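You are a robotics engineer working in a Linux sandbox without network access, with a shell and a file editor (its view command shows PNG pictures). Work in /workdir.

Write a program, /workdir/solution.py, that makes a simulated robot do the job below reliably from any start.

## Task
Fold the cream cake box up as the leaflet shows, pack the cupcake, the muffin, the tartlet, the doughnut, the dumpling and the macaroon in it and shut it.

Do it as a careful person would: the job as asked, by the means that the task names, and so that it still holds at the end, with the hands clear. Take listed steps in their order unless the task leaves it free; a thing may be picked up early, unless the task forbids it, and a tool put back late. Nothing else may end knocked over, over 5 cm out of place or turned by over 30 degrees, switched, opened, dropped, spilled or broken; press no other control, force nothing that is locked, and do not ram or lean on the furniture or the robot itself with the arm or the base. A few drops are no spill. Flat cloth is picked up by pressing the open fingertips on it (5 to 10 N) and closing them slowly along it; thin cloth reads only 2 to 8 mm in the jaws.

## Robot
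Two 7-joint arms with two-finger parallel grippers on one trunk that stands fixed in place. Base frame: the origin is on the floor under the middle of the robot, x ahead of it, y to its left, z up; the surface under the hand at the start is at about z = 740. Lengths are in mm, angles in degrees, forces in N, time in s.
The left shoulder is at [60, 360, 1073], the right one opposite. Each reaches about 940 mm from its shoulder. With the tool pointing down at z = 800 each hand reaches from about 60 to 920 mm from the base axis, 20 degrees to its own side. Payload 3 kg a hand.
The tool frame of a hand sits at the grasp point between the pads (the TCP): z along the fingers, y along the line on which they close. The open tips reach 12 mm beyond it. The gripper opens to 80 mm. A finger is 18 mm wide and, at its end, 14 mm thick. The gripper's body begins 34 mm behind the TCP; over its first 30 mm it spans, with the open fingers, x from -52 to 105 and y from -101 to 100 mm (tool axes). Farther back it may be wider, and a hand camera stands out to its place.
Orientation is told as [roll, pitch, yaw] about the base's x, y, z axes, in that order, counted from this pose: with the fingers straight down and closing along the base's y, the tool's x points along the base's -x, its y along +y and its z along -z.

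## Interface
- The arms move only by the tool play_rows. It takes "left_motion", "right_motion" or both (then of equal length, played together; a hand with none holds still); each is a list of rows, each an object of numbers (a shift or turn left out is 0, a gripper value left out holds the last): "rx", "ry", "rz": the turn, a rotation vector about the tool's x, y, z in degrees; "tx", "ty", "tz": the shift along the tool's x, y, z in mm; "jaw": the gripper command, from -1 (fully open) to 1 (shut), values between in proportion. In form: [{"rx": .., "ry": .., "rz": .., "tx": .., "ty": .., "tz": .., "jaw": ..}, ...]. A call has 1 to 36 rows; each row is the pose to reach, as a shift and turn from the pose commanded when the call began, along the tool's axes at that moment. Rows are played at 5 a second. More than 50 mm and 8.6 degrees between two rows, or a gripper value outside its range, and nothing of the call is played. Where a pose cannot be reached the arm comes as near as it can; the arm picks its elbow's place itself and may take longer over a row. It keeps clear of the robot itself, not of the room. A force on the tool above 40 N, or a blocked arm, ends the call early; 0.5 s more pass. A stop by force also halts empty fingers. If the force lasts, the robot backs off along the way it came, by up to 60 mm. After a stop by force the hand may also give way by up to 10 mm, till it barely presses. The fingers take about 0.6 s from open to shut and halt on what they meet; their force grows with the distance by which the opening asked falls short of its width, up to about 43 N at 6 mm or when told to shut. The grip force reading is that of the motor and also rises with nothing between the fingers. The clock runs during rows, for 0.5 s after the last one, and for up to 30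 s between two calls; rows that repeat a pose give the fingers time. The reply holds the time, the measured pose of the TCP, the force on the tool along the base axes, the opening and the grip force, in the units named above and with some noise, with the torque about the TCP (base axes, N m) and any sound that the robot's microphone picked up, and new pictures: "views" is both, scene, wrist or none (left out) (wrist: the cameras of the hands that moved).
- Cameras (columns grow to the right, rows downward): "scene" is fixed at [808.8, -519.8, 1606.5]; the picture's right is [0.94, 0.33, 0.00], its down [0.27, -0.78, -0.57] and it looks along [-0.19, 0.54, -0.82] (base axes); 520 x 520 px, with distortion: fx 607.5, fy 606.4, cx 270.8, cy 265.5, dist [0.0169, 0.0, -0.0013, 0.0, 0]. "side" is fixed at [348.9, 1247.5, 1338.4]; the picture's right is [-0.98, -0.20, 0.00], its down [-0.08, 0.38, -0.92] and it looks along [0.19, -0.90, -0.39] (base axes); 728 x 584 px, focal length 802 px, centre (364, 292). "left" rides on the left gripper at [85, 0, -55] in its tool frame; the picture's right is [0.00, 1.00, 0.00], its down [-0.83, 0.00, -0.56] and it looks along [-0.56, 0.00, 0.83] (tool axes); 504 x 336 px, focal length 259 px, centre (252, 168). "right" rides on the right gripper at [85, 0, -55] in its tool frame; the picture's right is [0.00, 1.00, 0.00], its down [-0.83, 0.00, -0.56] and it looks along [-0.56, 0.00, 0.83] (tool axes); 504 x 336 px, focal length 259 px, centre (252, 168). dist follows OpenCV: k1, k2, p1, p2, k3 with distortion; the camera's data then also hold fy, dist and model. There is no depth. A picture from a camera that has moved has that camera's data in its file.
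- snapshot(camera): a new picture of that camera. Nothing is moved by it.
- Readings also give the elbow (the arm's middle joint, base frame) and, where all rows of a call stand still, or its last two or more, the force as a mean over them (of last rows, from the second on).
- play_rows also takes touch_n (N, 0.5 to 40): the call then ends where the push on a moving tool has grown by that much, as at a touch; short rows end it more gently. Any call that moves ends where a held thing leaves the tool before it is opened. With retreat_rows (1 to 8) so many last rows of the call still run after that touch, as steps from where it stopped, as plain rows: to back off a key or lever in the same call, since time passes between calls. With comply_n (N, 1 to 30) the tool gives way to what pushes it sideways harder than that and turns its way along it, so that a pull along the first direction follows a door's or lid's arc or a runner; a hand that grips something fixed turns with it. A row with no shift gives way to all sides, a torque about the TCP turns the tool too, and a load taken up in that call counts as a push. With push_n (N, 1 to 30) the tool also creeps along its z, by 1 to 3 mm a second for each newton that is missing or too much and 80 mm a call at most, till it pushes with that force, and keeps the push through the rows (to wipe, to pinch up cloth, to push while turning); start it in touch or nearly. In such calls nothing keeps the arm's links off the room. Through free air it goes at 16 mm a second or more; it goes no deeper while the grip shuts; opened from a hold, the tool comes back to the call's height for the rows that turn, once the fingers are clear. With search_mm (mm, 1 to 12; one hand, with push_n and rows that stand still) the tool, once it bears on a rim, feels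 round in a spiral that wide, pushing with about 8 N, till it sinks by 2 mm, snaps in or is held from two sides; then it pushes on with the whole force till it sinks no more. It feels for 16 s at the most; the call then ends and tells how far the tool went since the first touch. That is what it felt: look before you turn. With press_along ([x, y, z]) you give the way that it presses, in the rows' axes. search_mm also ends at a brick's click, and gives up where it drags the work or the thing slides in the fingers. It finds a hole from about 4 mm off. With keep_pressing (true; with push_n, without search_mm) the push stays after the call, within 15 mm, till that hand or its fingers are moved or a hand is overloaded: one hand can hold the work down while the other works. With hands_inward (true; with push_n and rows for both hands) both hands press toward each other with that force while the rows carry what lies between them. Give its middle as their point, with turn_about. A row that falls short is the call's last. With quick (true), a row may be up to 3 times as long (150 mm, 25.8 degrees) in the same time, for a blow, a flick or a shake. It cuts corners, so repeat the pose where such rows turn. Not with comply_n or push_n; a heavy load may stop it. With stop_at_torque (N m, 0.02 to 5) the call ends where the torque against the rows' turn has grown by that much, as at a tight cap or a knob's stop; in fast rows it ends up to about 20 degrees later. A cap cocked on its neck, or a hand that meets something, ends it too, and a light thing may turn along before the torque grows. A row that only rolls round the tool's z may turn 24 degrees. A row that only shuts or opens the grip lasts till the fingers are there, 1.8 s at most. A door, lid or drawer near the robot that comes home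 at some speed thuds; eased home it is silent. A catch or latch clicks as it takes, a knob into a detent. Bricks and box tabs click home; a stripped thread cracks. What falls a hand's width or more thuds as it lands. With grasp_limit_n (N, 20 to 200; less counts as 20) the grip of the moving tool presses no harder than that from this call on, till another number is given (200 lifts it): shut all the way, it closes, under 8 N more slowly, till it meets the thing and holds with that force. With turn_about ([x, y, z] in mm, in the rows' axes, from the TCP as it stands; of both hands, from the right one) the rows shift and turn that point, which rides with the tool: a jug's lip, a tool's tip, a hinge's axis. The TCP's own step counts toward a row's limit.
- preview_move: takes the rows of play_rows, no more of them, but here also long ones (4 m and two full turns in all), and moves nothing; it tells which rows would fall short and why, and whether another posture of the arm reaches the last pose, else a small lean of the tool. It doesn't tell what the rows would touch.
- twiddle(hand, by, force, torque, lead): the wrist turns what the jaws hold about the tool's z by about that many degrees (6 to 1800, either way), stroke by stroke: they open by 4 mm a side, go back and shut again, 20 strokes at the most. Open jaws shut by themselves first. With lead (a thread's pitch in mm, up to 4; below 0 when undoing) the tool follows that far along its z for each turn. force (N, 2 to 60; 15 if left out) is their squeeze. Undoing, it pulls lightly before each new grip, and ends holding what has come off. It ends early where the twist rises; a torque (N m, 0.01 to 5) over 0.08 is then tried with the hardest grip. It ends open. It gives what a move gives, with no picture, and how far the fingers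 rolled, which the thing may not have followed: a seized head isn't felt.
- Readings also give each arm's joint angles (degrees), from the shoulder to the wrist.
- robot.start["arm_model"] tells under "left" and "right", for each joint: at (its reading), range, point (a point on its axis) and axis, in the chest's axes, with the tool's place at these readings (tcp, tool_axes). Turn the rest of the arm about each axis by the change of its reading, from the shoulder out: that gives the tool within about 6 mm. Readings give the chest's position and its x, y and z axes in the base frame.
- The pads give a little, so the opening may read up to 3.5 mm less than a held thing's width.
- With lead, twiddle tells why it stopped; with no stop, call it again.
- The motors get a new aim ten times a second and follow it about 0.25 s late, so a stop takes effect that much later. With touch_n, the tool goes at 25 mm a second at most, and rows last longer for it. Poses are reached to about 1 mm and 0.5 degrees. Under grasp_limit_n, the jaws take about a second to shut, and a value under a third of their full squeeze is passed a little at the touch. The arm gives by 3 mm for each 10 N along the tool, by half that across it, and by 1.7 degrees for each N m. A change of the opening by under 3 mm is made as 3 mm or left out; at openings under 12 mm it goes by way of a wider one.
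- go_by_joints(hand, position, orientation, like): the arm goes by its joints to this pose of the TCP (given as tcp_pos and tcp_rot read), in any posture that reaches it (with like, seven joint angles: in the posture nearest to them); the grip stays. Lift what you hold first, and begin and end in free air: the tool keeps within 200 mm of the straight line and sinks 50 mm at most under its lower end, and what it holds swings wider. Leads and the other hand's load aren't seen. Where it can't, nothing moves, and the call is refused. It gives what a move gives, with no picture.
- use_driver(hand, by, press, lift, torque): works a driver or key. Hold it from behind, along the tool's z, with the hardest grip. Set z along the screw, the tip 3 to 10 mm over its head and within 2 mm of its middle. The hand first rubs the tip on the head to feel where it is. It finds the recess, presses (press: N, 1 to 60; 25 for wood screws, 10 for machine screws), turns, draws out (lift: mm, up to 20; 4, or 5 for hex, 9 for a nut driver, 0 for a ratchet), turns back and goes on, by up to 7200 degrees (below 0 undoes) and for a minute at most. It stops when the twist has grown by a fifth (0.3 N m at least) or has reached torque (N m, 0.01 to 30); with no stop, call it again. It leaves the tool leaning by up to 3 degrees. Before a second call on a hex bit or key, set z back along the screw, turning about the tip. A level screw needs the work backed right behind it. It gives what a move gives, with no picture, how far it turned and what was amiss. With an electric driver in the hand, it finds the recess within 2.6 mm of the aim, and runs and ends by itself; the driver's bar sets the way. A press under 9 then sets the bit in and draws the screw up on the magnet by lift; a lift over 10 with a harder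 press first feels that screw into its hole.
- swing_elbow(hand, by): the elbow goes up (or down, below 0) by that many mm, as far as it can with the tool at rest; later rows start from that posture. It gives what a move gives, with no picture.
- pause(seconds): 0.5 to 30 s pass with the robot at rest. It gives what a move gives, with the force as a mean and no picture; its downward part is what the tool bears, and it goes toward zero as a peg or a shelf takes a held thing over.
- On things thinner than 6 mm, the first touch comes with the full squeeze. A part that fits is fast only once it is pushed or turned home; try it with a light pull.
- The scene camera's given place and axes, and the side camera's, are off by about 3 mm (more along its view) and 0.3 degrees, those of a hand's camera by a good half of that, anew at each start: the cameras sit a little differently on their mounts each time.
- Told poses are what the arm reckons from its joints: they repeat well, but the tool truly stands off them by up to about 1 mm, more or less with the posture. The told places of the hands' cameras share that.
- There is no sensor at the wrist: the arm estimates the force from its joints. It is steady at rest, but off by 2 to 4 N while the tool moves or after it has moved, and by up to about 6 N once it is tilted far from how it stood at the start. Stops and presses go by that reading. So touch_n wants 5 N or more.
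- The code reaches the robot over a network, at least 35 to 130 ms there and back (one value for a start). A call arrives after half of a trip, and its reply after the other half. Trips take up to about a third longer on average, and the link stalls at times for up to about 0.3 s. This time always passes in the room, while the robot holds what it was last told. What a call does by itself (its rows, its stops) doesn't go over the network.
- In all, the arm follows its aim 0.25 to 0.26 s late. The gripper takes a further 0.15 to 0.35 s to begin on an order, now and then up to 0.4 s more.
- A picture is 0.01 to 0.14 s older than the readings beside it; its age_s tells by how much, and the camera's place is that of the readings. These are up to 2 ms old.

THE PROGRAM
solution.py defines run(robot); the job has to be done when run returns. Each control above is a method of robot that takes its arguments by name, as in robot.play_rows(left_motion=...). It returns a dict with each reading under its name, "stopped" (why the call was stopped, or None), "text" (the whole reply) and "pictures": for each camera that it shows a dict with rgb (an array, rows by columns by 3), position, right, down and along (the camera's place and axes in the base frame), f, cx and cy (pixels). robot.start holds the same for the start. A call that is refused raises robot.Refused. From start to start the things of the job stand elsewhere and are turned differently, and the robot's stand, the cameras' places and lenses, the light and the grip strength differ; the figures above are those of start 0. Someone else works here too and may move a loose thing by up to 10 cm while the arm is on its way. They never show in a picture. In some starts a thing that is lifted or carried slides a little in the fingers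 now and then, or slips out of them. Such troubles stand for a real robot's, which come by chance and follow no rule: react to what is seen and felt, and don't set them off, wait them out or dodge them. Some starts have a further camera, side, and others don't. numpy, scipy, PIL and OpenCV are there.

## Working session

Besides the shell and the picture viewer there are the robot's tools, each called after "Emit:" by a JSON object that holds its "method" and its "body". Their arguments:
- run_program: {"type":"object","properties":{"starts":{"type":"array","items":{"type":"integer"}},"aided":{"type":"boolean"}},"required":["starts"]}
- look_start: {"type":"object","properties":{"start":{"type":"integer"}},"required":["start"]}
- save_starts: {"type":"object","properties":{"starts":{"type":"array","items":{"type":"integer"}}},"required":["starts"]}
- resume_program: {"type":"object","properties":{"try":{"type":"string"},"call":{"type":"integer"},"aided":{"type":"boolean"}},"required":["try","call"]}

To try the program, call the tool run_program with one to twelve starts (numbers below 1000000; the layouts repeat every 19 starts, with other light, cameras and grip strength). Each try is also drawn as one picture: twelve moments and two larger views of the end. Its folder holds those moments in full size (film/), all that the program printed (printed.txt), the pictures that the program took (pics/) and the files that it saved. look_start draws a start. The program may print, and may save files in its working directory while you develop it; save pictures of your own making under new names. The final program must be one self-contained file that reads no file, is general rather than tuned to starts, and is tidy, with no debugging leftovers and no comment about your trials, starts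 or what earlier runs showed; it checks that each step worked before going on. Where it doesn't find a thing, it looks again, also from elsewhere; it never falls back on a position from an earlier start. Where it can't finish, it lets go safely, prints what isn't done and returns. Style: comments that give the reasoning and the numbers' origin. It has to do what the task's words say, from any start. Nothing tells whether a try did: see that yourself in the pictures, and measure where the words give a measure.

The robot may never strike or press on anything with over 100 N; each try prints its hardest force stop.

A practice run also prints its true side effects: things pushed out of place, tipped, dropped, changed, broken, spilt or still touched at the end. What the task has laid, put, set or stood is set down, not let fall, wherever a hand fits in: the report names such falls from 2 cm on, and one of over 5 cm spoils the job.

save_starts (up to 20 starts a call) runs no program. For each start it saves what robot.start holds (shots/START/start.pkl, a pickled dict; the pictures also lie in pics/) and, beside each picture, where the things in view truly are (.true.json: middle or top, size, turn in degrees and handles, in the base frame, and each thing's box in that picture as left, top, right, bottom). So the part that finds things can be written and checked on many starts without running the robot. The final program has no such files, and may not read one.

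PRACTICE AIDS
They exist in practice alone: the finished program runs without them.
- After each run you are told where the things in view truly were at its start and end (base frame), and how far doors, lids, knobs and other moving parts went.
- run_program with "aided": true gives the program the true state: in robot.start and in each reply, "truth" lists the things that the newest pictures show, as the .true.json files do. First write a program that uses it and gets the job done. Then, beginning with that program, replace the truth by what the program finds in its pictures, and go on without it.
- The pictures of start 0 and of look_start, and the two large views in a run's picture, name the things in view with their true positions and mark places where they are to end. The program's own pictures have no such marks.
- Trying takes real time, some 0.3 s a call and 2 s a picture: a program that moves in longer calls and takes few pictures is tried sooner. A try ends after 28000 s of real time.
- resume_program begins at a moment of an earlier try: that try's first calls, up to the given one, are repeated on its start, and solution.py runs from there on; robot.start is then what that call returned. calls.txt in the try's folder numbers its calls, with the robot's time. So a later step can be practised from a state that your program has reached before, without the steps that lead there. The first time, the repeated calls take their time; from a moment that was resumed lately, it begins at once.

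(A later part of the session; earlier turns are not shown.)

```bash
cd /workdir && wc -l src/*.py && cat src/a_head.py src/b_box.py src/c_arm.py
```

```text
   57 src/a_head.py
   93 src/b_box.py
  237 src/c_arm.py
  259 src/d_sight.py
  156 src/e_plan.py
  110 src/f_look.py
  397 src/g_fold.py
  118 src/h_pack.py
   94 src/i_shut.py
   61 src/j_job.py
 1582 total
"""Fold the cake box, pack the six pastries and shut the lid."""
import heapq
import re
from collections import namedtuple
from functools import lru_cache
from itertools import islice, permutations, product

import cv2
import numpy as np
from scipy import ndimage
from scipy.spatial import KDTree
from scipy.spatial.transform import Rotation

HANDS = ('left', 'right')
OTHER = {'left': 'right', 'right': 'left'}
UP = np.array([0.0, 0.0, 1.0])
DOWNWARD = np.diag([-1.0, 1.0, -1.0])      # the tool's axes at roll, pitch and yaw 0
TABLE = 740.0

Pose = namedtuple('Pose', 'p R w')         # TCP, tool axes as columns, opening of the jaws


class Setback(Exception):
    """A step has gone wrong; it can be tried again after a fresh look."""


class Unfinished(Exception):
    """A step has failed too often."""


def unit(v):
    v = np.asarray(v, float)
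    return v / max(np.linalg.norm(v), 1e-12)


def cos_sin(degrees):
    return np.cos(np.radians(degrees)), np.sin(np.radians(degrees))


def bearing(v):
    return np.degrees(np.arctan2(v[1], v[0]))


def wrap(degrees):
    return (degrees + 180) % 360 - 180


def turn(axis, degrees):
    x, y, z = unit(axis)
    c, s = cos_sin(degrees)
    K = np.array([[0, -z, y], [z, 0, -x], [-y, x, 0]])
    return np.eye(3) + s * K + (1 - c) * K @ K


def shifted(pose, by):
    return pose._replace(p=pose.p + by)


# ---------------------------------------------------------------------------- the box
# Box frame: the origin is on the table under the middle of the floor, v points to the lid,
# u to the right side (away from the robot), z up. The cut is measured off the flat blank.
CARD = 2.8
Panel = namedtuple('Panel', 'parent hinge out length outline')


def make_panels():
    panels = {}

    def add(name, parent, hinge, out, length, outline):
        panels[name] = Panel(parent, np.r_[hinge, CARD / 2], np.r_[out, 0.0], length, np.array(outline, float))

    def across(half):
        return half + [(-u, v) for u, v in reversed(half)]

    add('floor', None, (0, 0), (0, 1), 0, across([(99, -76.5), (99, 76.5)]))
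    add('front wall', 'floor', (0, -76.5), (0, -1), 43.1, across([(99, -119.6), (99, -76.5)]))
    add('wall top', 'front wall', (0, -119.6), (0, -1), 6.7, across([(96, -126.3), (96, -119.6)]))
    add('inner wall', 'wall top', (0, -126.3), (0, -1), 41.3, across([(93.5, -167.6), (96, -126.3)]))
    add('back wall', 'floor', (0, 76.5), (0, 1), 43.2, across([(99, 76.5), (99, 119.7)]))
    add('lid', 'back wall', (0, 119.7), (0, 1), 143.8, across([(94.4, 119.7), (94.4, 263.5)]))
    add('lid flap', 'lid', (0, 263.5), (0, 1), 35.5, across([(89, 263.5), (77, 299)]))
    for side, s in (('left', -1), ('right', 1)):
        def mirror(outline):
            return [(s * u, v) for u, v in outline][::s]
        add(side + ' side', 'floor', (s * 99, 0), (s, 0), 43,
            mirror([(99, -74.5), (142, -74.5), (142, 74.5), (99, 74.5)]))
        add(side + ' front ear', side + ' side', (s * 120, -73.3), (0, -1), 56.1,
            mirror([(101, -73.3), (101, -129.4), (129, -129.4), (140, -110), (140, -73.3)]))
        add(side + ' back ear', side + ' side', (s * 120, 73.3), (0, 1), 51.7,
            mirror([(101, 73.3), (140, 73.3), (140, 104), (129.5, 125), (101, 125)]))
        add(side + ' lid wing', 'lid', (s * 94.4, 205), (s, 0), 35.4,
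            mirror([(94.4, 126), (108, 131.5), (121, 146), (129.8, 167), (129.8, 244), (94.4, 257)]))
    return panels


PANELS = make_panels()
FRONT = ('front wall', 'wall top', 'inner wall')
LOCKED = (90, 85, 95)                      # these creases' angles with the tabs in their slots
TABS = [np.array([(38, -167.6), (40, -170.7), (68, -170.7), (70, -167.6)]) * [s, 1] for s in (-1, 1)]    # on the inner wall


def along_outline(outline, spacing):
    """Points at about that spacing round a closed outline."""
    return np.vstack([np.linspace(a, b, int(np.linalg.norm(b - a) / spacing) + 1, endpoint=False)
                      for a, b in zip(outline, np.roll(outline, -1, 0))])


class Box:
    """Where the box lies and how far each crease is folded."""

    def __init__(self, x, y, yaw, angles=None):
        self.origin = np.array([x, y, TABLE])
        self.yaw = yaw
        self.axes = turn(UP, yaw)
        self.angles = dict(angles or dict.fromkeys(PANELS, 0.0))

    def bent(self, angles):
        return Box(*self.origin[:2], self.yaw, {**self.angles, **angles})

    def point(self, u, v, z=0.0):
        return self.origin + self.axes @ [u, v, z]

    def heading(self, degrees):
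        return self.axes @ [*cos_sin(degrees), 0]

    def local(self, p):
        return (p - self.origin) @ self.axes

    def frame(self, name):
        """Turn and shift that take a panel from the flat blank to the base frame."""
        panel = PANELS[name]
        if panel.parent is None:
            return self.axes, self.origin
        R, t = self.frame(panel.parent)
        fold = turn([panel.out[1], -panel.out[0], 0], self.angles[name])
        return R @ fold, t + R @ (panel.hinge - fold @ panel.hinge)

    def crease(self, name):
        """A crease's middle, the way in which its panel points when flat, and the way in which it folds."""
        panel = PANELS[name]
        R, t = self.frame(panel.parent)
        return R @ panel.hinge + t, R @ panel.out, R[:, 2]

    def place(self, name, flat, z=CARD / 2):
        R, t = self.frame(name)
        return np.c_[flat, np.full(len(flat), z)] @ R.T + t

    def rim(self, spacing=10):
        return np.vstack([self.place(name, along_outline(panel.outline, spacing)) for name, panel in PANELS.items()])


# ---------------------------------------------------------------------------- hands and arms
TIP = 12.0             # the fingertips' end along the tool's z
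HALF_FINGER = 8.75     # half a finger's width
FINGER = 14.0          # a fingertip's thickness
# The hand as boxes (x, y and z from-to in tool axes): body, plug, camera with its arm, wrist.
BODY = [(-31, 31, -45, 45, -105, -34), (-26, 26, -80, 80, -105, -34), (-20, 20, -102, 102, -110, -34),
        (-52, -28, -22, 22, -77, -42), (72, 110, -16, 16, -80, -47), (30, 75, -7, 7, -95, -65),
        (-44, 44, -44, 44, -230, -105), (-45, 0, 40, 80, -150, -105), (-12, 12, -84, -44, -126, -105)]
# The whole arm as spheres: on the hand (x, y, z, radius), on the forearm, which bulges to one
# side (back from the wrist, sideways, radius), and two at the elbow.
HAND_BALLS = np.array([(0, y, -72, 42) for y in (-72, -25, 25, 72)] + [(90, 0, -63, 28), (0, -45, -10, 28), (0, 45, -10, 28)]
                      + [(0, 0, z, 47) for z in (-140, -175, -210, -245)])
FOREARM_BALLS = np.array([(0, -9, 52), (0, 35, 52), (0, 82, 50), (50, 95, 34), (95, 88, 32), (140, 80, 32),
                          (180, 50, 44), (220, 0, 56), (275, 0, 56), (330, 0, 56)])
RADII = np.r_[HAND_BALLS[:, 3], FOREARM_BALLS[:, 2], 62, 62]


def hand_boxes(opening, fingers=True):
    """Middles and half sizes of the boxes that make up a hand."""
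    boxes = list(BODY)
    for a, b, top, end in ((0, FINGER, -7, TIP), (5, 22, -21, -7), (11, 26, -41, -21)) if fingers else ():
        a, b = a + opening / 2, b + opening / 2
        boxes += [(-9, 9, a, b, top, end), (-9, 9, -b, -a, top, end)]
    boxes = np.array(boxes, float).reshape(-1, 3, 2)
    return boxes.mean(2), np.diff(boxes)[..., 0] / 2


@lru_cache(None)
def hand_skin(opening):
    points = []
    for middle, half in zip(*hand_boxes(opening)):
        grid = np.stack(np.meshgrid(*[np.linspace(-1, 1, int(h / 9) + 2) for h in half]), -1).reshape(-1, 3)
        points.append(middle + grid[(abs(grid) == 1).any(1)] * half)
    return np.vstack(points)


def hand_points(pose):
    return hand_skin(round(pose.w)) @ pose.R.T + pose.p


def hand_gap(pose, points, fingers=True):
    """Least distance from a hand to some points; 60 stands for anything more."""
    local = (points - pose.p) @ pose.R
    local = local[(abs(local - [30, 0, -110]) < [142, 162, 182]).all(1)]
    if not len(local):
        return 60.0
    middle, half = hand_boxes(pose.w, fingers)
    d = abs(local[:, None] - middle) - half
    return min(60.0, (np.linalg.norm(np.maximum(d, 0), axis=2) + np.minimum(d.max(2), 0)).min())


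def lean_and_yaw(R):
    """An orientation as a yaw followed by a lean (a level rotation vector)."""
    axis = np.array([R[1, 2], -R[0, 2], 0])
    lean = unit(axis) * np.arctan2(np.linalg.norm(axis), -R[2, 2])
    return lean, bearing((R[1, 1] - R[0, 0], -R[1, 0] - R[0, 1]))


class Arm:
    """One arm's kinematics after robot.start['arm_model'], for many poses at once."""

    def __init__(self, start, hand):
        model = start['arm_model'][hand]
        axes, origin = np.array(start['chest axes']).T, np.array(start['chest position'])
        self.at, self.range = np.radians(model['at']), np.radians(model['range'])
        self.points = np.array(model['point']) @ axes.T + origin
        self.axes = np.array([unit(axes @ a) for a in model['axis']])
        self.tool = Pose(axes @ model['tcp'] + origin, axes @ np.array(model['tool_axes']).T, 80)
        self.shoulder = self.points[0]

    def forward(self, q):
        R, t = np.tile(np.eye(3), (len(q), 1, 1)), np.zeros((len(q), 3))
        points, axes = [], []
        for i, (point, axis) in enumerate(zip(self.points, self.axes)):
            points.append(R @ point + t)
            axes.append(R @ axis)
            R = R @ Rotation.from_rotvec(np.outer(q[:, i] - self.at[i], axis)).as_matrix()
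            t = points[-1] - R @ point
        return R @ self.tool.p + t, R @ self.tool.R, np.stack(points, 1), np.stack(axes, 1)

    def easy_yaw(self, p):
        """The yaw at which the last joint stands in the middle of its range."""
        return bearing(p - self.shoulder) + np.sign(self.axes[6, 2]) * np.degrees(self.range[6].mean())

    def twist(self, pose):
        return wrap(lean_and_yaw(pose.R)[1] - self.easy_yaw(pose.p))

    def yaw(self, pose):
        """A pose's yaw, counted the way round that the last joint can go."""
        return self.easy_yaw(pose.p) + self.twist(pose)

    def carried(self, pose, p):
        """The pose taken to another place without turning the last joint."""
        return Pose(p, turn(UP, bearing(p - self.shoulder) - bearing(pose.p - self.shoulder)) @ pose.R, pose.w)

    def solve(self, poses, joints):
        """For each pose: whether it is in reach with 4 degrees to spare, and the arm's spheres there."""
        p, R = np.array([pose.p for pose in poses]), np.array([pose.R for pose in poses])
        q = np.tile(np.radians(joints), (len(p), 1))
        tcp, tool, _, _ = self.forward(q[:1])
        now = Pose(tcp[0], tool[0], 0)
        swing = np.radians(bearing((p - self.shoulder).T) - bearing(now.p - self.shoulder))
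        q[:, 0] += np.sign(self.axes[0, 2]) * swing
        q[:, 6] += np.sign(self.axes[6, 2]) * (np.radians(np.array([self.yaw(x) for x in poses]) - self.yaw(now)) - swing)
        low, high = (self.range + np.radians([4, -4])).T
        low[3] = np.radians(36)            # the arm is stretched out at 27 degrees
        free = np.ones_like(q)             # a joint at its limit leaves the work to the others
        for _ in range(30):
            tcp, tool, points, axes = self.forward(q)
            error = np.c_[(p - tcp) / 300, Rotation.from_matrix(R @ tool.transpose(0, 2, 1)).as_rotvec()]
            size = np.linalg.norm(error, axis=1)
            J = np.concatenate([np.cross(axes, tcp[:, None] - points) / 300, axes], 2) * free[..., None]
            error *= np.minimum(1, 0.3 / (size + 1e-9))[:, None]
            step = J @ np.linalg.solve(J.transpose(0, 2, 1) @ J + 2e-3 * np.eye(6), error[..., None])
            q = np.clip(q + free * step[..., 0], low, high)
            free = np.where((q > low) & (q < high), 1, 0.15)
        wrist, elbow = points[:, 5], points[:, 3]
        back = axes[:, 4] * np.sign((axes[:, 4] * (elbow - wrist)).sum(1))[:, None]
        spheres = ([tcp + tool @ ball[:3] for ball in HAND_BALLS]
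                   + [wrist + a * back - b * axes[:, 5] for a, b, _ in FOREARM_BALLS]
                   + [elbow + k * axes[:, 3] for k in (-50, 50)])
        return size < 0.003, np.stack(spheres, 1)

    def give(self, p, force):
        """How far past its true place the tool must be aimed to exert this force (mm per N, as felt)."""
        R = turn(UP, bearing(p - self.shoulder))
        return R @ np.array([[0.3, 0, 0.17], [0, 0.55, 0], [0.17, 0, 0.5]]) @ R.T @ force


def arm_gap(a, b):
    """Least distance between two arms' spheres; leading axes are kept."""
    d = np.linalg.norm(a[..., :, None, :] - b[..., None, :, :], axis=-1)
    d[..., :9, :9] = np.inf                # hand against hand is left to the finer boxes
    return (d - RADII[:, None] - RADII).min((-1, -2))


def told(base, poses):
    """Poses as the robot wants them: shifts and turns from a base pose, in its axes."""
    rows, last = [], np.zeros(3)
    for pose in poses:
        spin = Rotation.from_matrix(base.R.T @ pose.R).as_rotvec(degrees=True)
        last = min((spin, spin - 360 * unit(spin)), key=lambda r: np.linalg.norm(r - last))
        values = np.r_[(pose.p - base.p) @ base.R, last, np.clip(1 - pose.w / 40, -1, 1)]
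        rows.append(dict(zip(('tx', 'ty', 'tz', 'rx', 'ry', 'rz', 'jaw'), values.tolist())))
    return rows


class Motion:
    """Plays poses given in the base frame and keeps track of what is commanded."""

    def __init__(self, robot):
        self.robot = robot
        self.reply = robot.start
        self.clicks = 0
        self.arms = {hand: Arm(robot.start, hand) for hand in HANDS}
        self.aim = {hand: self.pose(hand) for hand in HANDS}

    def pose(self, hand):
        R = Rotation.from_euler('xyz', self.reply[hand + '_tcp_rot'], degrees=True).as_matrix() @ DOWNWARD
        return Pose(np.array(self.reply[hand + '_tcp_pos'], float), R, self.reply[hand + '_grip_width'])

    def force(self, hand):
        return np.array(self.reply[hand + '_wrist_force'], float)

    def solve(self, hand, poses):
        return self.arms[hand].solve(poses, self.reply[hand + '_joint angles'])

    def rows(self, hand, way, step=45, start=None, degrees=7):
        """Cuts a way into rows of at most so many mm and degrees."""
        arm, rows, a = self.arms[hand], [], start or self.aim[hand]
        for b in way:
            leans = np.array([lean_and_yaw(x.R)[0] for x in (a, b)])
            yaws = np.array([arm.yaw(a), arm.yaw(b)])
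            angle = np.hypot(np.degrees(np.linalg.norm(leans[1] - leans[0])), yaws[1] - yaws[0])
            n = int(np.ceil(max(np.linalg.norm(b.p - a.p) / step, angle / degrees, 1) - 1e-6))
            for k in np.arange(1, n + 1) / n:
                mix = np.array([1 - k, k])
                R = Rotation.from_rotvec(mix @ leans).as_matrix() @ turn(UP, mix @ yaws) @ DOWNWARD
                rows.append(Pose(a.p + k * (b.p - a.p), R, b.w))
            a = b
        return rows

    def braked(self, hand, rows):
        """Adds rows so that the fingertips slow down to 10 mm/s as they near the table: a blow grows with speed."""
        eased = [self.aim[hand]]
        for pose in rows:
            while True:
                high, low = (hand_points(x)[:, 2].min() - TABLE for x in (eased[-1], pose))
                parts = (high - low) / max(2.05, (high - 6) / 2.5)
                if parts <= 1:
                    break
                eased.append(Pose(eased[-1].p + (pose.p - eased[-1].p) / (parts + 0.05), pose.R, pose.w))
            eased.append(pose)
        return eased[1:]

    def play(self, ways, step=45, **options):
        """Takes one hand or both along their ways. A stop, or a row that falls short, is a setback."""
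        rows = {hand: self.braked(hand, self.rows(hand, way, step)) for hand, way in ways.items()}
        count, first = max(map(len, rows.values())), 0
        rows = {hand: poses + [poses[-1]] * (count - len(poses)) for hand, poses in rows.items()}
        while first < count:
            motion = {hand + '_motion': told(self.aim[hand], poses[first:first + 36]) for hand, poses in rows.items()}
            reply = self.robot.play_rows(**motion, **options)
            ended = re.search(r'stopped in row (\d+)', reply['text'])
            first = min(count, first + (max(1, int(ended[1])) if ended else 36))
            self.aim.update({hand: poses[first - 1] for hand, poses in rows.items()})
            self.take(reply, rows)

    def rehearse(self, legs):
        """Asks the robot whether its arms could make these moves, one after the other."""
        states = [dict(self.aim)]
        for hand, way in legs:
            states += [{**states[-1], hand: pose} for pose in self.rows(hand, way, 500, states[-1][hand], 80)]
        motion = {hand + '_motion': told(self.aim[hand], [state[hand] for state in states[1:37]]) for hand in HANDS}
        try:
            return 'short' not in self.robot.preview_move(**motion)['text']
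        except self.robot.Refused:
            return False

    def take(self, reply, moved=()):
        self.reply = reply
        self.clicks += reply['text'].count('click')
        trouble = reply['stopped'] or ('a pose was out of reach' if 'out of reach' in reply['text'] else '')
        if trouble:
            # The robot now holds the poses that it got to; an overload lets both hands go slack.
            for hand in HANDS if 'limit' in trouble else moved:
                self.aim[hand] = self.pose(hand)._replace(w=self.aim[hand].w)
            # A light grip is often taken for a lost one; the pictures tell whether it is.
            if 'left the tool' not in trouble:
                raise Setback(trouble)

    def move(self, hand, way, step=45, **options):
        self.play({hand: way}, step, **options)

    def wait(self, seconds):
        self.take(self.robot.pause(seconds=seconds))
```

```bash
cd /workdir && cat src/d_sight.py src/e_plan.py
```

```text
# ---------------------------------------------------------------------------- seeing
# Everything is found by its silhouette against the green table. A shape is a list of convex
# parts, each given by its corners; a placing is x, y and yaw.
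PASTRIES = 6
CUP = 23.0             # radius of the pastries' paper cups at their rim
CUP_HEIGHT = 22.0
# How far a camera may sit from where it is said to: mm and degrees, in its own axes.
MOUNT_SPREAD = {True: [1.7, 1.7, 2.5, 0.17, 0.17, 0.17], False: [3, 3, 6, 0.3, 0.3, 0.3]}


def circle(radius, z, count=24):
    c, s = cos_sin(np.arange(count) * 360 / count)
    return np.c_[radius * c, radius * s, np.full(count, z)]


def placed(points, x, y, yaw=0.0):
    return points @ turn(UP, yaw).T + [x, y, TABLE]


def grid(*axes):
    return np.stack(np.meshgrid(*axes, indexing='ij'), -1).reshape(-1, len(axes)).astype(float)


def board(rise, across):
    """Points on the leaflet, which leans back from the middle of its foot."""
    rise, across = grid(rise, across).T
    return np.c_[rise * 153, across * 212.5, rise * 265]


def box_shape(box):
    parts = [(name, panel.outline) for name, panel in PANELS.items()] + [('inner wall', tab) for tab in TABS]
    return [box.place(name, np.vstack([outline, outline]), np.repeat([0, CARD], len(outline))) for name, outline in parts]


def pastry_shape(x, y):
    return [placed(np.vstack([circle(17.5, 0), circle(CUP, CUP_HEIGHT), circle(12, 27)]), x, y)]


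class View:
    """A picture with its camera, and which of its pixels show the table."""

    def __init__(self, name, picture, mount):
        self.name, self.picture, self.mount = name, picture, mount
        self.axes = np.array([picture[k] for k in ('right', 'down', 'along')], float)
        self.rgb = cv2.GaussianBlur(np.asarray(picture['rgb'], np.float32), (0, 0), 0.7) + 2
        red, green, blue = np.moveaxis(self.rgb, 2, 0)
        # Each camera has its own colour cast, so the table's tint is taken from the picture. On the
        # log scale of green over red, white things lie 0.25 below it and the table's shadows 0.08.
        tint, warmth = np.log(green / red), np.log(green / blue)
        likely = (tint + warmth > 0.36) & (tint > 0.05) & (green > 25)
        usual = [np.median(x[likely]) if likely.mean() > 0.02 else 0.2 for x in (tint, warmth)]
        table = (tint > usual[0] - 0.12) & (abs(warmth - usual[1]) < 0.35) & (green > 18)
        self.table = cv2.medianBlur(table.astype(np.uint8), 3).astype(np.float32)
        # About 0 on card in any light, and linear in a blend of colours, so blur doesn't shift its steps.
        self.greenness = green - np.exp(usual[0] - 0.28) * red

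    def project(self, points, mount=None):
        """Pixels of points in the base frame; those behind the lens get NaN."""
        mount = self.mount if mount is None else mount
        d = ((points - self.picture['position']) @ self.axes.T - mount[:3]) @ turn(mount[3:], np.linalg.norm(mount[3:]))
        depth = np.where(d[..., 2] > 15, d[..., 2], np.nan)
        x, y = d[..., 0] / depth, d[..., 1] / depth
        if self.picture.get('dist') is not None:
            k1, k2, p1, p2, k3 = self.picture['dist']
            r = np.minimum(x * x + y * y, 1)
            grow = 1 + r * (k1 + r * (k2 + r * k3)) + 2 * (p1 * y + p2 * x)
            x, y = x * grow + p2 * r, y * grow + p1 * r
        f = self.picture['f']
        return np.stack([f * x + self.picture['cx'], (self.picture.get('fy') or f) * y + self.picture['cy']], -1) - 0.5

    def read(self, image, pixels, outside=np.nan):
        rows, columns = np.nan_to_num([pixels[..., 1], pixels[..., 0]], nan=-9)
        return ndimage.map_coordinates(image, [rows, columns], order=1, cval=outside)

    def silhouette(self, shape, pixels):
        """Points round a shape, as mixes of two corners each, and a step outward from each of them.
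        That step is a pixel, or 0.75 mm for what is close to the lens."""
        cover, edges = np.zeros(self.table.shape, np.float32), [np.zeros((0, 2), int)]
        for part in np.split(np.arange(len(pixels)), np.cumsum([len(part) for part in shape])[:-1]):
            if np.isfinite(pixels[part]).all():
                hull = part[cv2.convexHull(pixels[part].astype(np.float32), returnPoints=False).ravel()]
                cv2.fillConvexPoly(cover, np.round(8 * pixels[hull]).astype(np.int32), 1, shift=3)
                edges.append(np.c_[hull, np.roll(hull, -1)])
        edges = np.vstack(edges)
        along = pixels[edges[:, 1]] - pixels[edges[:, 0]]
        lengths = np.linalg.norm(along, axis=1)
        ends = np.cumsum(lengths)
        way = np.arange(1, lengths.sum(), 3.0)
        i = np.searchsorted(ends, way)
        mix = np.zeros((len(i), len(pixels)))
        share = (ends[i] - way) / lengths[i]
        mix[np.arange(len(i))[:, None], edges[i]] = np.c_[share, 1 - share]
        distance = np.linalg.norm(mix @ np.vstack(shape) - self.picture['position'], axis=1)
        outward = along[i, ::-1] * [1, -1] * (np.maximum(1, 0.75 * self.picture['f'] / distance) / lengths[i])[:, None]
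        free = self.read(cover, mix @ pixels + 2.5 * outward) < 0.1
        return mix[free], outward[free]

    def edges(self, points, outward, reach):
        """How far from each point a thing gives way to the table; NaN if it doesn't within that reach."""
        steps = np.arange(-reach - 2, reach + 2.1, 0.5)
        table = self.read(self.table, points[:, None] + steps[:, None] * outward[:, None])
        found = (table[:, :-8] < 0.3) & (table[:, 3:-5] < 0.5) & (table[:, 4:-4] >= 0.5) & (table[:, 8:] > 0.7)
        nearest = steps[4:-4][np.argmin(np.where(found, abs(steps[4:-4]), 99), axis=1)]
        steps = nearest[:, None] + np.arange(-2.5, 2, 0.5)
        slope = np.diff(self.read(self.greenness, points[:, None] + steps[..., None] * outward[:, None]))
        weight = np.maximum(slope, 0.01) ** 2
        return np.where(found.any(1), (weight * (steps[:, 1:] - 0.25)).sum(1) / weight.sum(1), np.nan)

    def verdict(self, shape, reach=2):
        """At how many points of a shape's silhouette there is an edge, and at how many there is bare table."""
        pixels = self.project(np.vstack(shape))
        mix, outward = self.silhouette(shape, pixels)
        near = np.nan_to_num(1 - (self.edges(mix @ pixels, outward, reach) / (reach + 1)) ** 2)
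        return np.array([near.sum(), (self.read(self.table, mix @ pixels - reach * outward) > 0.5).sum()])


def agreement(views, shape, reach=2):
    return sum(view.verdict(shape, reach) for view in views) @ [1, -1]


def borne_out(views, shape):
    edges, bare = sum(view.verdict(shape, 3) for view in views)
    return bare < 0.15 * edges


def fit(views, shape_of, start, spread, reaches=(10, 7, 4, 3, 3), mounts=False):
    """Adjusts the numbers that make a shape, each known to about `spread`, till its silhouette lies on the
    pictures' edges. With `mounts` the cameras' seats are adjusted too."""
    cameras = {view.name: view.mount for view in views} if mounts else {}
    count = len(start)
    spread = np.concatenate([spread] + [MOUNT_SPREAD[name in HANDS] for name in cameras])
    x = np.concatenate([start, *cameras.values()])
    start = np.r_[start, np.zeros(6 * len(cameras))]
    shape = shape_of(x[:count])

    def pixels_of(x):
        corners, seats = np.vstack(shape_of(x[:count])), dict(zip(cameras, x[count:].reshape(-1, 6)))
        return np.array([view.project(corners, seats.get(view.name)) for view in views])

    for reach in reaches:
        pixels = pixels_of(x)
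        slopes = np.nan_to_num(np.stack([pixels_of(x + 0.01 * step) - pixels for step in np.eye(len(x))], -1) / 0.01)
        A, b = [np.diag(1 / spread)], [(start - x) / spread]
        for view, corners, slope in zip(views, pixels, slopes):
            mix, outward = view.silhouette(shape, corners)
            off = view.edges(mix @ np.nan_to_num(corners), outward, reach)
            # Neighbouring points err alike, so each counts little; far ones may be some other thing's edge.
            weight = np.nan_to_num(0.7 / np.sqrt(1 + (3 * off / reach) ** 2))
            A.append(np.einsum('nk,nkp,n->np', outward, np.tensordot(mix, slope, 1), weight / (outward ** 2).sum(1)))
            b.append(np.nan_to_num(off) * weight)
        x = x + np.linalg.lstsq(np.vstack(A), np.concatenate(b), rcond=None)[0]
    for mount, seat in zip(cameras.values(), x[count:].reshape(-1, 6)):
        mount[:] = seat
    return x[:count]


def search(views, inside, outside, around, span, strictness=1):
    """The placing near `around` that puts the inside points off the table's green and the outside ones on it."""
    points = np.vstack([inside, outside])
    sign = np.r_[np.full(len(inside), -strictness / len(inside)), np.full(len(outside), 1 / len(outside))]
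    step = np.array([20.0, 20.0, 8.0])
    for _ in range(3):
        xs, ys, yaws = (middle + s * np.arange(-np.ceil(w / s), np.ceil(w / s) + 1) for middle, w, s in zip(around, span, step))
        shifts = grid(xs, ys, [0])[:, None]
        scores = sum(np.array([view.read(soft, view.project(placed(points, 0, 0, yaw) + shifts), 0) @ sign for yaw in yaws])
                     for view in views for soft in [cv2.GaussianBlur(view.table, (0, 0), step[0] / 5)])
        k, i = np.unravel_index(np.argmax(scores), scores.shape)
        around, span, step = np.r_[shifts[i, 0, :2], yaws[k]], 1.5 * step, step / 2.5
    return around


def search_box(views, box, span):
    home = Box(0, 0, 0, box.angles)
    inside, outside, footprint = [], [], []
    for name, panel in PANELS.items():
        rim = along_outline(panel.outline, 40)
        outward = np.sign(rim - panel.outline.mean(0))
        inside.append(home.place(name, rim - 5 * outward))
        outside.append(home.place(name, rim + 9 * outward))
        footprint.append(home.place(name, panel.outline)[:, :2].astype(np.float32))
    outside = [p for p in np.vstack(outside) if all(cv2.pointPolygonTest(f, tuple(p[:2]), True) < -4 for f in footprint)]
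    placing = search(views, np.vstack(inside) - home.origin, outside - home.origin, [*box.origin[:2], box.yaw], span)
    return Box(*placing, box.angles)


def fit_box(views, box, creases=(), **options):
    def box_of(x):
        return Box(*x[:3], {**box.angles, **dict(zip(creases, x[3:]))})

    start = np.r_[box.origin[:2], box.yaw, [box.angles[name] for name in creases]]
    return box_of(fit(views, lambda x: box_shape(box_of(x)), start, np.r_[6, 6, 3, [10] * len(creases)], **options))


def ear_angle(views, box, name):
    """A folded ear has card behind it, but its cut edge shows as a thin dark line."""
    outline = PANELS[name].outline
    rim = along_outline(outline, 3)
    rim = rim[(abs(rim[:, 0]) > abs(outline[:, 0]).min() + 4) & (abs(rim[:, 1]) > abs(outline[:, 1]).min() + 12)]
    angles = np.arange(0, 160, 1.5)
    points = np.array([box.bent({name: angle}).place(name, rim) for angle in angles])
    score = 0
    for view in views:
        light = np.log(view.rgb[..., 1])
        lines = cv2.morphologyEx(light, cv2.MORPH_BLACKHAT, np.ones((5, 5), np.uint8))
        score = score + np.minimum(view.read(lines, view.project(points), 0), 0.15).mean(1)
    return angles[np.argmax(ndimage.gaussian_filter1d(score, 1.5))]


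def find_leaflet(views, box):
    face = board(np.linspace(0.04, 0.96, 5), np.linspace(-0.95, 0.95, 9))
    around = np.vstack([grid([-10], np.linspace(-200, 200, 12), [0]), grid([0, 30, 60], [-222, 222], [0])])
    placing = search(views, face, around, [*box.origin[:2] + [250, 0], 0], (200, 400, 48), 4)
    return fit(views, lambda x: [placed(board([0, 1], [-1, 1]), *x)], placing, [10, 10, 4])


def plan_view(view, z):
    """Where a picture shows table, drawn as a plan at that height, on the points of PLAN."""
    return view.read(view.table, view.project(PLAN + UP * (TABLE + z)), 0)


PLAN_STEP = 4
PLAN = grid(np.arange(150, 1150, PLAN_STEP), np.arange(-700, 900, PLAN_STEP), [0]).reshape(250, 400, 3)


def find_table(views):
    """The outline of the table top, as far as it is seen."""
    seen = np.max([ndimage.binary_opening(plan_view(view, 0) > 0.5, iterations=4) for view in views], 0)
    labels = ndimage.label(ndimage.binary_dilation(seen, iterations=8))[0] * seen
    top = PLAN[labels == 1 + np.argmax(np.bincount(labels.ravel(), minlength=2)[1:])]
    return cv2.convexHull(top[:, :2].astype(np.float32))[:, 0]


def find_pastries(views, taken, known):
    """Round things of a cup's size with table all round them, the surest first, away from the points `taken`
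    by other things. Those `known` from before stay on the list unless a camera sees that they are gone."""
    radius = np.hypot(*(np.mgrid[-8:9, -8:9] * PLAN_STEP))
    disc, ring = (mask / mask.sum() for mask in (radius <= CUP - 5, (radius >= CUP + 3) & (radius <= CUP + 9)))
    votes = []
    for view in views:
        # A camera that sees bare table there speaks against it; one whose sight is barred says nothing.
        table = plan_view(view, CUP_HEIGHT)
        votes.append(np.maximum(cv2.filter2D(table, -1, ring) - 0.25, 0) - 3 * cv2.filter2D(table, -1, disc))
    votes += [0.55 * np.exp(-(np.linalg.norm(PLAN[..., :2] - p, axis=2) / 10) ** 2) for p in known]
    score, found = np.sum(votes, 0), []
    while score.max() > 0.4 and len(found) < PASTRIES:
        p = PLAN[np.unravel_index(np.argmax(score), score.shape)]
        if np.linalg.norm((taken - p)[:, :2], axis=1).min() > CUP - 5:
            found.append(p[:2])
        score[np.linalg.norm(PLAN - p, axis=2) < 1.7 * CUP] = 0
    return found


def still_held(before, now, pose):
    return True


def find_boxed(views, box):
    return []

# ---------------------------------------------------------------------------- keeping clear
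Option = namedtuple('Option', 'hand poses cost how')    # one way to do a stroke; it begins at poses[0]
ARM_ROOM = 10          # the elbows' places are foreseen only roughly
HAND_ROOM = 14
THING_ROOM = 6
HOVER = 62             # fingertips this high pass over the walls


def upright(yaw, pitch=0):
    """The tool with level jaws; a pitch above 0 raises its camera."""
    return turn(UP, yaw) @ DOWNWARD @ turn([0, 1, 0], pitch)


def tip_at(point, R, opening, across=0.0):
    """The pose that puts the lowest edge of the fingertips at a point, `across` from their middle."""
    x = -HALF_FINGER * np.sign(np.round(R[2, 0], 2))
    return Pose(point - R @ [x, across, TIP], R, opening)


def at_height(pose, z):
    return shifted(pose, UP * (z - pose.p[2]))


def crossing(a, b):
    """A cost for hands that pass over to each other's side, where they bar each other's way."""
    left, right = (a, b) if a.hand == 'left' else (b, a)
    return (max(0, right.poses[0].p[1] - left.poses[0].p[1] + 20) / 35) ** 2


def roomy(gaps, wanted):
    """Whether a way keeps its distance, or at least comes no nearer than its ends are."""
    return min(gaps) >= min(wanted, gaps[0] - 2, gaps[-1] - 2)


class Planner(Motion):
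    """Chooses among poses, and finds ways to them, so that nothing is touched but the work."""

    def __init__(self, robot):
        super().__init__(robot)
        self.box = None
        self.things = np.zeros((0, 3))      # points on whatever else stands on the table

    def standing(self, boxes=None, spacing=10):
        rim = np.vstack([box.rim(spacing) for box in boxes or [self.box]])
        return rim[rim[:, 2] > TABLE + 7]

    def effort(self, hand, pose):
        arm = self.arms[hand]
        return abs(arm.yaw(pose) - arm.yaw(self.aim[hand])) / 200 + np.linalg.norm(pose.p - self.aim[hand].p) / 600

    def in_reach(self, options):
        """The options that are in reach, and their arms' spheres."""
        kept, spheres = [], []
        for hand in HANDS:
            own = [x for x in options if x.hand == hand and abs(self.arms[hand].twist(x.poses[0])) < 157]
            if own:
                ok, arm = self.solve(hand, [pose for option in own for pose in option.poses])
                ok = ok.reshape(len(own), -1).all(1)
                kept += [option._replace(cost=option.cost + self.effort(hand, option.poses[0]))
                         for option, good in zip(own, ok) if good]
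                spheres += list(arm.reshape(len(own), -1, *arm.shape[1:])[ok])
        return kept, spheres

    def clear_of_things(self, options, walls):
        kept = []
        for option in options:
            gap = min(hand_gap(pose, self.things) for pose in option.poses)
            if gap > THING_ROOM and min(hand_gap(pose, walls, False) for pose in option.poses) > 1:
                kept.append(option._replace(cost=option.cost + max(0, 20 - gap) / 5))
        return kept

    def pairs(self, strokes, holds, pair_cost, boxes):
        """Yields strokes and holds, the cheapest first, that get along while the card takes the shapes in `boxes`."""
        walls, rim = self.standing(boxes), boxes[0].rim()
        fixed = rim[(rim[:, 2] > TABLE + 7) & (np.linalg.norm(boxes[-1].rim() - rim, axis=1) < 1)]
        strokes, stroke_arms = self.in_reach(self.clear_of_things(strokes, fixed))
        holds, hold_arms = self.in_reach([hold for hold in holds if any(x.hand != hold.hand for x in strokes)])
        ranked = [(stroke.cost + hold.cost + cost, False, i, j)
                  for (i, stroke), (j, hold) in product(enumerate(strokes), enumerate(holds))
                  if hold.hand != stroke.hand and (cost := pair_cost(stroke, hold) + crossing(stroke, hold)) < 10]
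        heapq.heapify(ranked)
        skins = {}
        while ranked:
            cost, checked, i, j = heapq.heappop(ranked)
            if checked:
                yield strokes[i], holds[j]
                continue
            if j not in skins:
                pose = holds[j].poses[0]
                free = (all(hand_gap(shifted(pose, UP * z), walls) > 3 for z in (4, 15, 30, 45))
                        and hand_gap(pose, self.things) > HAND_ROOM)
                skins[j] = hand_points(pose) if free else None
            if skins[j] is None:
                continue
            arms = arm_gap(stroke_arms[i], hold_arms[j][:1]).min()
            hands = min(hand_gap(pose, skins[j]) for pose in strokes[i].poses) if arms > ARM_ROOM else 0
            if hands > HAND_ROOM:
                heapq.heappush(ranked, (cost + max(0, 60 - arms) / 12 + max(0, 30 - hands) / 8, True, i, j))

    def route(self, hand, start, goal, other, pinch):
        """Rows from pose to pose past the other hand: over the walls, and if need be round the arm's own side."""
        arm, home = self.arms[hand], self.home(hand, start).p
        other_arm, skin = self.solve(OTHER[hand], [other])[1], hand_points(other)
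        things = np.vstack([self.things, self.standing()])
        # After a stroke it isn't known yet how high the card stands, so a hand that is to go up does so first.
        wanted = 60 * (goal.p[2] > TABLE + 200)
        for side, rise in sorted(product((0, 0.3, 0.6, 1), (0, 60, 150, 260)), key=lambda k: 400 * k[0] + abs(k[1] - wanted)):
            a, b = (at_height(x, max(x.p[2], TABLE + HOVER + TIP + rise)) for x in (start, goal))
            way = [a] + [arm.carried(x, x.p + side * (home - x.p) * [1, 1, 0]) for x in (a, b)] + [b, goal]
            way = [x for x, before in zip(way, [start] + way)
                   if not (np.allclose(x.p, before.p) and np.allclose(x.R, before.R))]
            way = [x._replace(w=start.w) if x is a else x for x in way] or [goal]
            poses = [start] + self.rows(hand, way, 18, start)
            ok, spheres = self.solve(hand, poses)
            if ((~ok[np.argmax(ok):]).sum() < 2 + pinch and roomy(arm_gap(spheres, other_arm), ARM_ROOM - pinch)
                    and roomy([hand_gap(pose, skin) for pose in poses], HAND_ROOM + 8 - pinch)
                    and roomy([hand_gap(pose, things) for pose in poses], THING_ROOM + 6 - pinch)):
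                return way
        return None

    def home(self, hand, like):
        """A place to wait, ahead of the arm's own shoulder and higher than the open lid."""
        arm = self.arms[hand]
        level = like._replace(R=upright(arm.yaw(like) - 0.15 * arm.twist(like)))
        return arm.carried(level, np.array([arm.shoulder[0] + 370, 1.15 * arm.shoulder[1], TABLE + 280]))

    def legs(self, goals, keep=(), pinch=0):
        """Moves, one hand at a time, to the goals; a hand that is not to keep still may step aside first.
        To get out of a tight spot, the margins are cut by `pinch` mm."""
        free = [hand for hand in HANDS if hand not in keep]
        for aside, order in product([()] + [(hand,) for hand in free] + list(permutations(free, 2)), permutations(goals)):
            at, legs = {hand: self.pose(hand) if hand in keep else self.aim[hand] for hand in HANDS}, []
            for hand, goal in ([(hand, self.home(hand, goals.get(hand, at[hand]))) for hand in aside]
                               + [(hand, goals[hand]) for hand in order]):
                way = self.route(hand, at[hand], goal, at[OTHER[hand]], pinch)
                if way is None:
                    break
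                at[hand] = goal
                legs.append((hand, way))
            else:
                if self.rehearse(legs):
                    return legs
        return None

    def follow(self, legs):
        """The arms lag and cut corners, so they dwell after rising and before coming down."""
        for hand, way in legs:
            top = way[-2] if len(way) > 1 else self.aim[hand]
            self.move(hand, way[:-1][:1] + way[:-1] + [top] * 2 + self.rows(hand, way[-1:], 22, top))

    def travel(self, hand, goal, keep=()):
        legs = self.legs({hand: goal}, keep) or self.legs({hand: goal}, keep, 9)
        if legs is None:
            raise Setback(f'there is no free way for the {hand} hand')
        self.follow(legs)
```

```bash
cd /workdir && cat src/f_look.py
```

```text
# ---------------------------------------------------------------------------- keeping track
CAMERAS = ('scene',) + HANDS               # the side camera isn't always there


class Watcher(Planner):
    """Looks where everything is and how far the creases are folded."""

    def __init__(self, robot):
        super().__init__(robot)
        self.mounts = {name: np.zeros(6) for name in CAMERAS}
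        self.table = None
        self.leaflet = np.zeros((0, 3))
        self.loose = []                     # pastries on the table
        self.boxed = []                     # pastries in the box
        self.guesses = []                   # what the last stroke may have made of the creases
        self.holder = None

    def views(self, *names):
        return [View(name, self.robot.snapshot(camera=name)['pictures'][name], self.mounts[name]) for name in names]

    def let_go(self):
        if self.holder:
            hand, self.holder = self.holder.hand, None
            here = self.pose(hand)._replace(w=self.aim[hand].w)
            self.move(hand, [here, shifted(here, 8 * UP)], 4)

    def look_from(self, goals):
        legs = self.legs(goals) or self.legs(goals, pinch=9) or self.legs(goals, pinch=20)
        if legs is None:
            raise Setback('the hands bar each other')
        self.follow(legs)
        self.wait(0.5)
        return self.views('scene', *goals)

    def look_out(self):
        """Both hands draw back over the ends of the box and look along it, so that no camera's sight is barred."""
        self.let_go()
        middle = self.box.point(0, 30, 300 if self.box.angles['back wall'] > 30 else 235)
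        return self.look_from({'left': Pose(middle + [0, 200, 0], upright(-90), 80),
                               'right': Pose(middle + [0, -230, 0], upright(90), 80)})

    def look_round(self, reach):
        """Pictures from high up, `reach` mm ahead of the shoulders, that take in the whole table."""
        homes = {hand: self.home(hand, self.aim[hand]).p for hand in HANDS}
        return self.look_from({hand: Pose(np.array([self.arms[hand].shoulder[0] + reach, 0.7 * p[1], TABLE + 330]), upright(0), 80)
                               for hand, p in homes.items()})

    def survey(self):
        """Finds everything. The flat blank also serves as a target that shows how the cameras sit."""
        def blank_in(views):
            # From afar, the blank's two ends look much alike.
            both = [fit_box(views, search_box(views, Box(570, 100, yaw), (280, 400, 88))) for yaw in (0, 180)]
            return max(both, key=lambda box: agreement(views, box_shape(box), 4))

        views = [View(name, self.robot.start['pictures'][name], self.mounts[name]) for name in CAMERAS]
        self.box = blank_in(views)
        self.note_leaflet(views)
        views = views[1:] + self.look_round(300)[1:] + self.look_out()
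        self.box = fit_box(views, blank_in(views), mounts=True)
        if not borne_out(views, box_shape(self.box)):
            raise Setback('the blank is not to be seen')
        self.note_leaflet(views)
        self.table = find_table(views)
        self.note_pastries(views)

    def note_leaflet(self, views):
        self.things = self.leaflet = placed(board(np.linspace(0, 1, 16), np.linspace(-1, 1, 22)), *find_leaflet(views, self.box))

    def note_pastries(self, views):
        card = [self.box.place(name, k * along_outline(panel.outline, 10) + (1 - k) * panel.outline.mean(0))
                for name, panel in PANELS.items() for k in (1, 0.7, 0.4, 0.1)]
        self.boxed = find_boxed(views, self.box) if self.box.angles['front wall'] > 80 else []
        self.loose = find_pastries(views, np.vstack(card + [self.leaflet]), self.loose)[:PASTRIES - len(self.boxed)]
        self.avoid(self.loose + self.boxed)

    def avoid(self, pastries):
        self.things = np.vstack([self.leaflet] + [pastry_shape(*p)[0] for p in pastries])

    def look(self):
        """Brings all that is known up to date after a stroke."""
        def shape_at(box):
            best = max((box.bent(guess) for guess in self.guesses + [{}]), key=lambda b: agreement(views, box_shape(b), 6))
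            return fit_box(views, best, [name for name, angle in best.angles.items()
                                         if (angle or name in moved) and ('ear' not in name or angle < 25)
                                         and (name not in FRONT[1:] or best.angles['front wall'] < 89)])

        moved = {name for guess in self.guesses for name in guess}
        views = self.look_out()
        box = shape_at(self.box)
        if not borne_out(views, box_shape(box)):
            box = shape_at(fit_box(views, search_box(views, self.box, (160, 160, 48))))
            if not borne_out(views, box_shape(box)):
                raise Setback('the box is not to be made out')
        ears = {name: ear_angle(views, box, name) for name in moved if 'ear' in name and box.angles[name] >= 25}
        self.box = box.bent(ears)
        if box.angles['front wall'] > 80:
            # The wall would spring back to less if its tabs weren't in their slots.
            self.box = self.box.bent({**dict(zip(FRONT, LOCKED)), 'left front ear': 90, 'right front ear': 90})
        self.guesses = []
        self.note_pastries(views)

    def confirm(self, hand):
        """A last, close look before a hand sets to work, in case the box has been moved meanwhile."""
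        views = self.views('scene', hand)
        box = fit_box(views, self.box)
        if not borne_out(views, box_shape(box)) or np.linalg.norm(box.rim() - self.box.rim(), axis=1).max() > 12:
            raise Setback('the box has been moved')
        self.box = box
        return views
```

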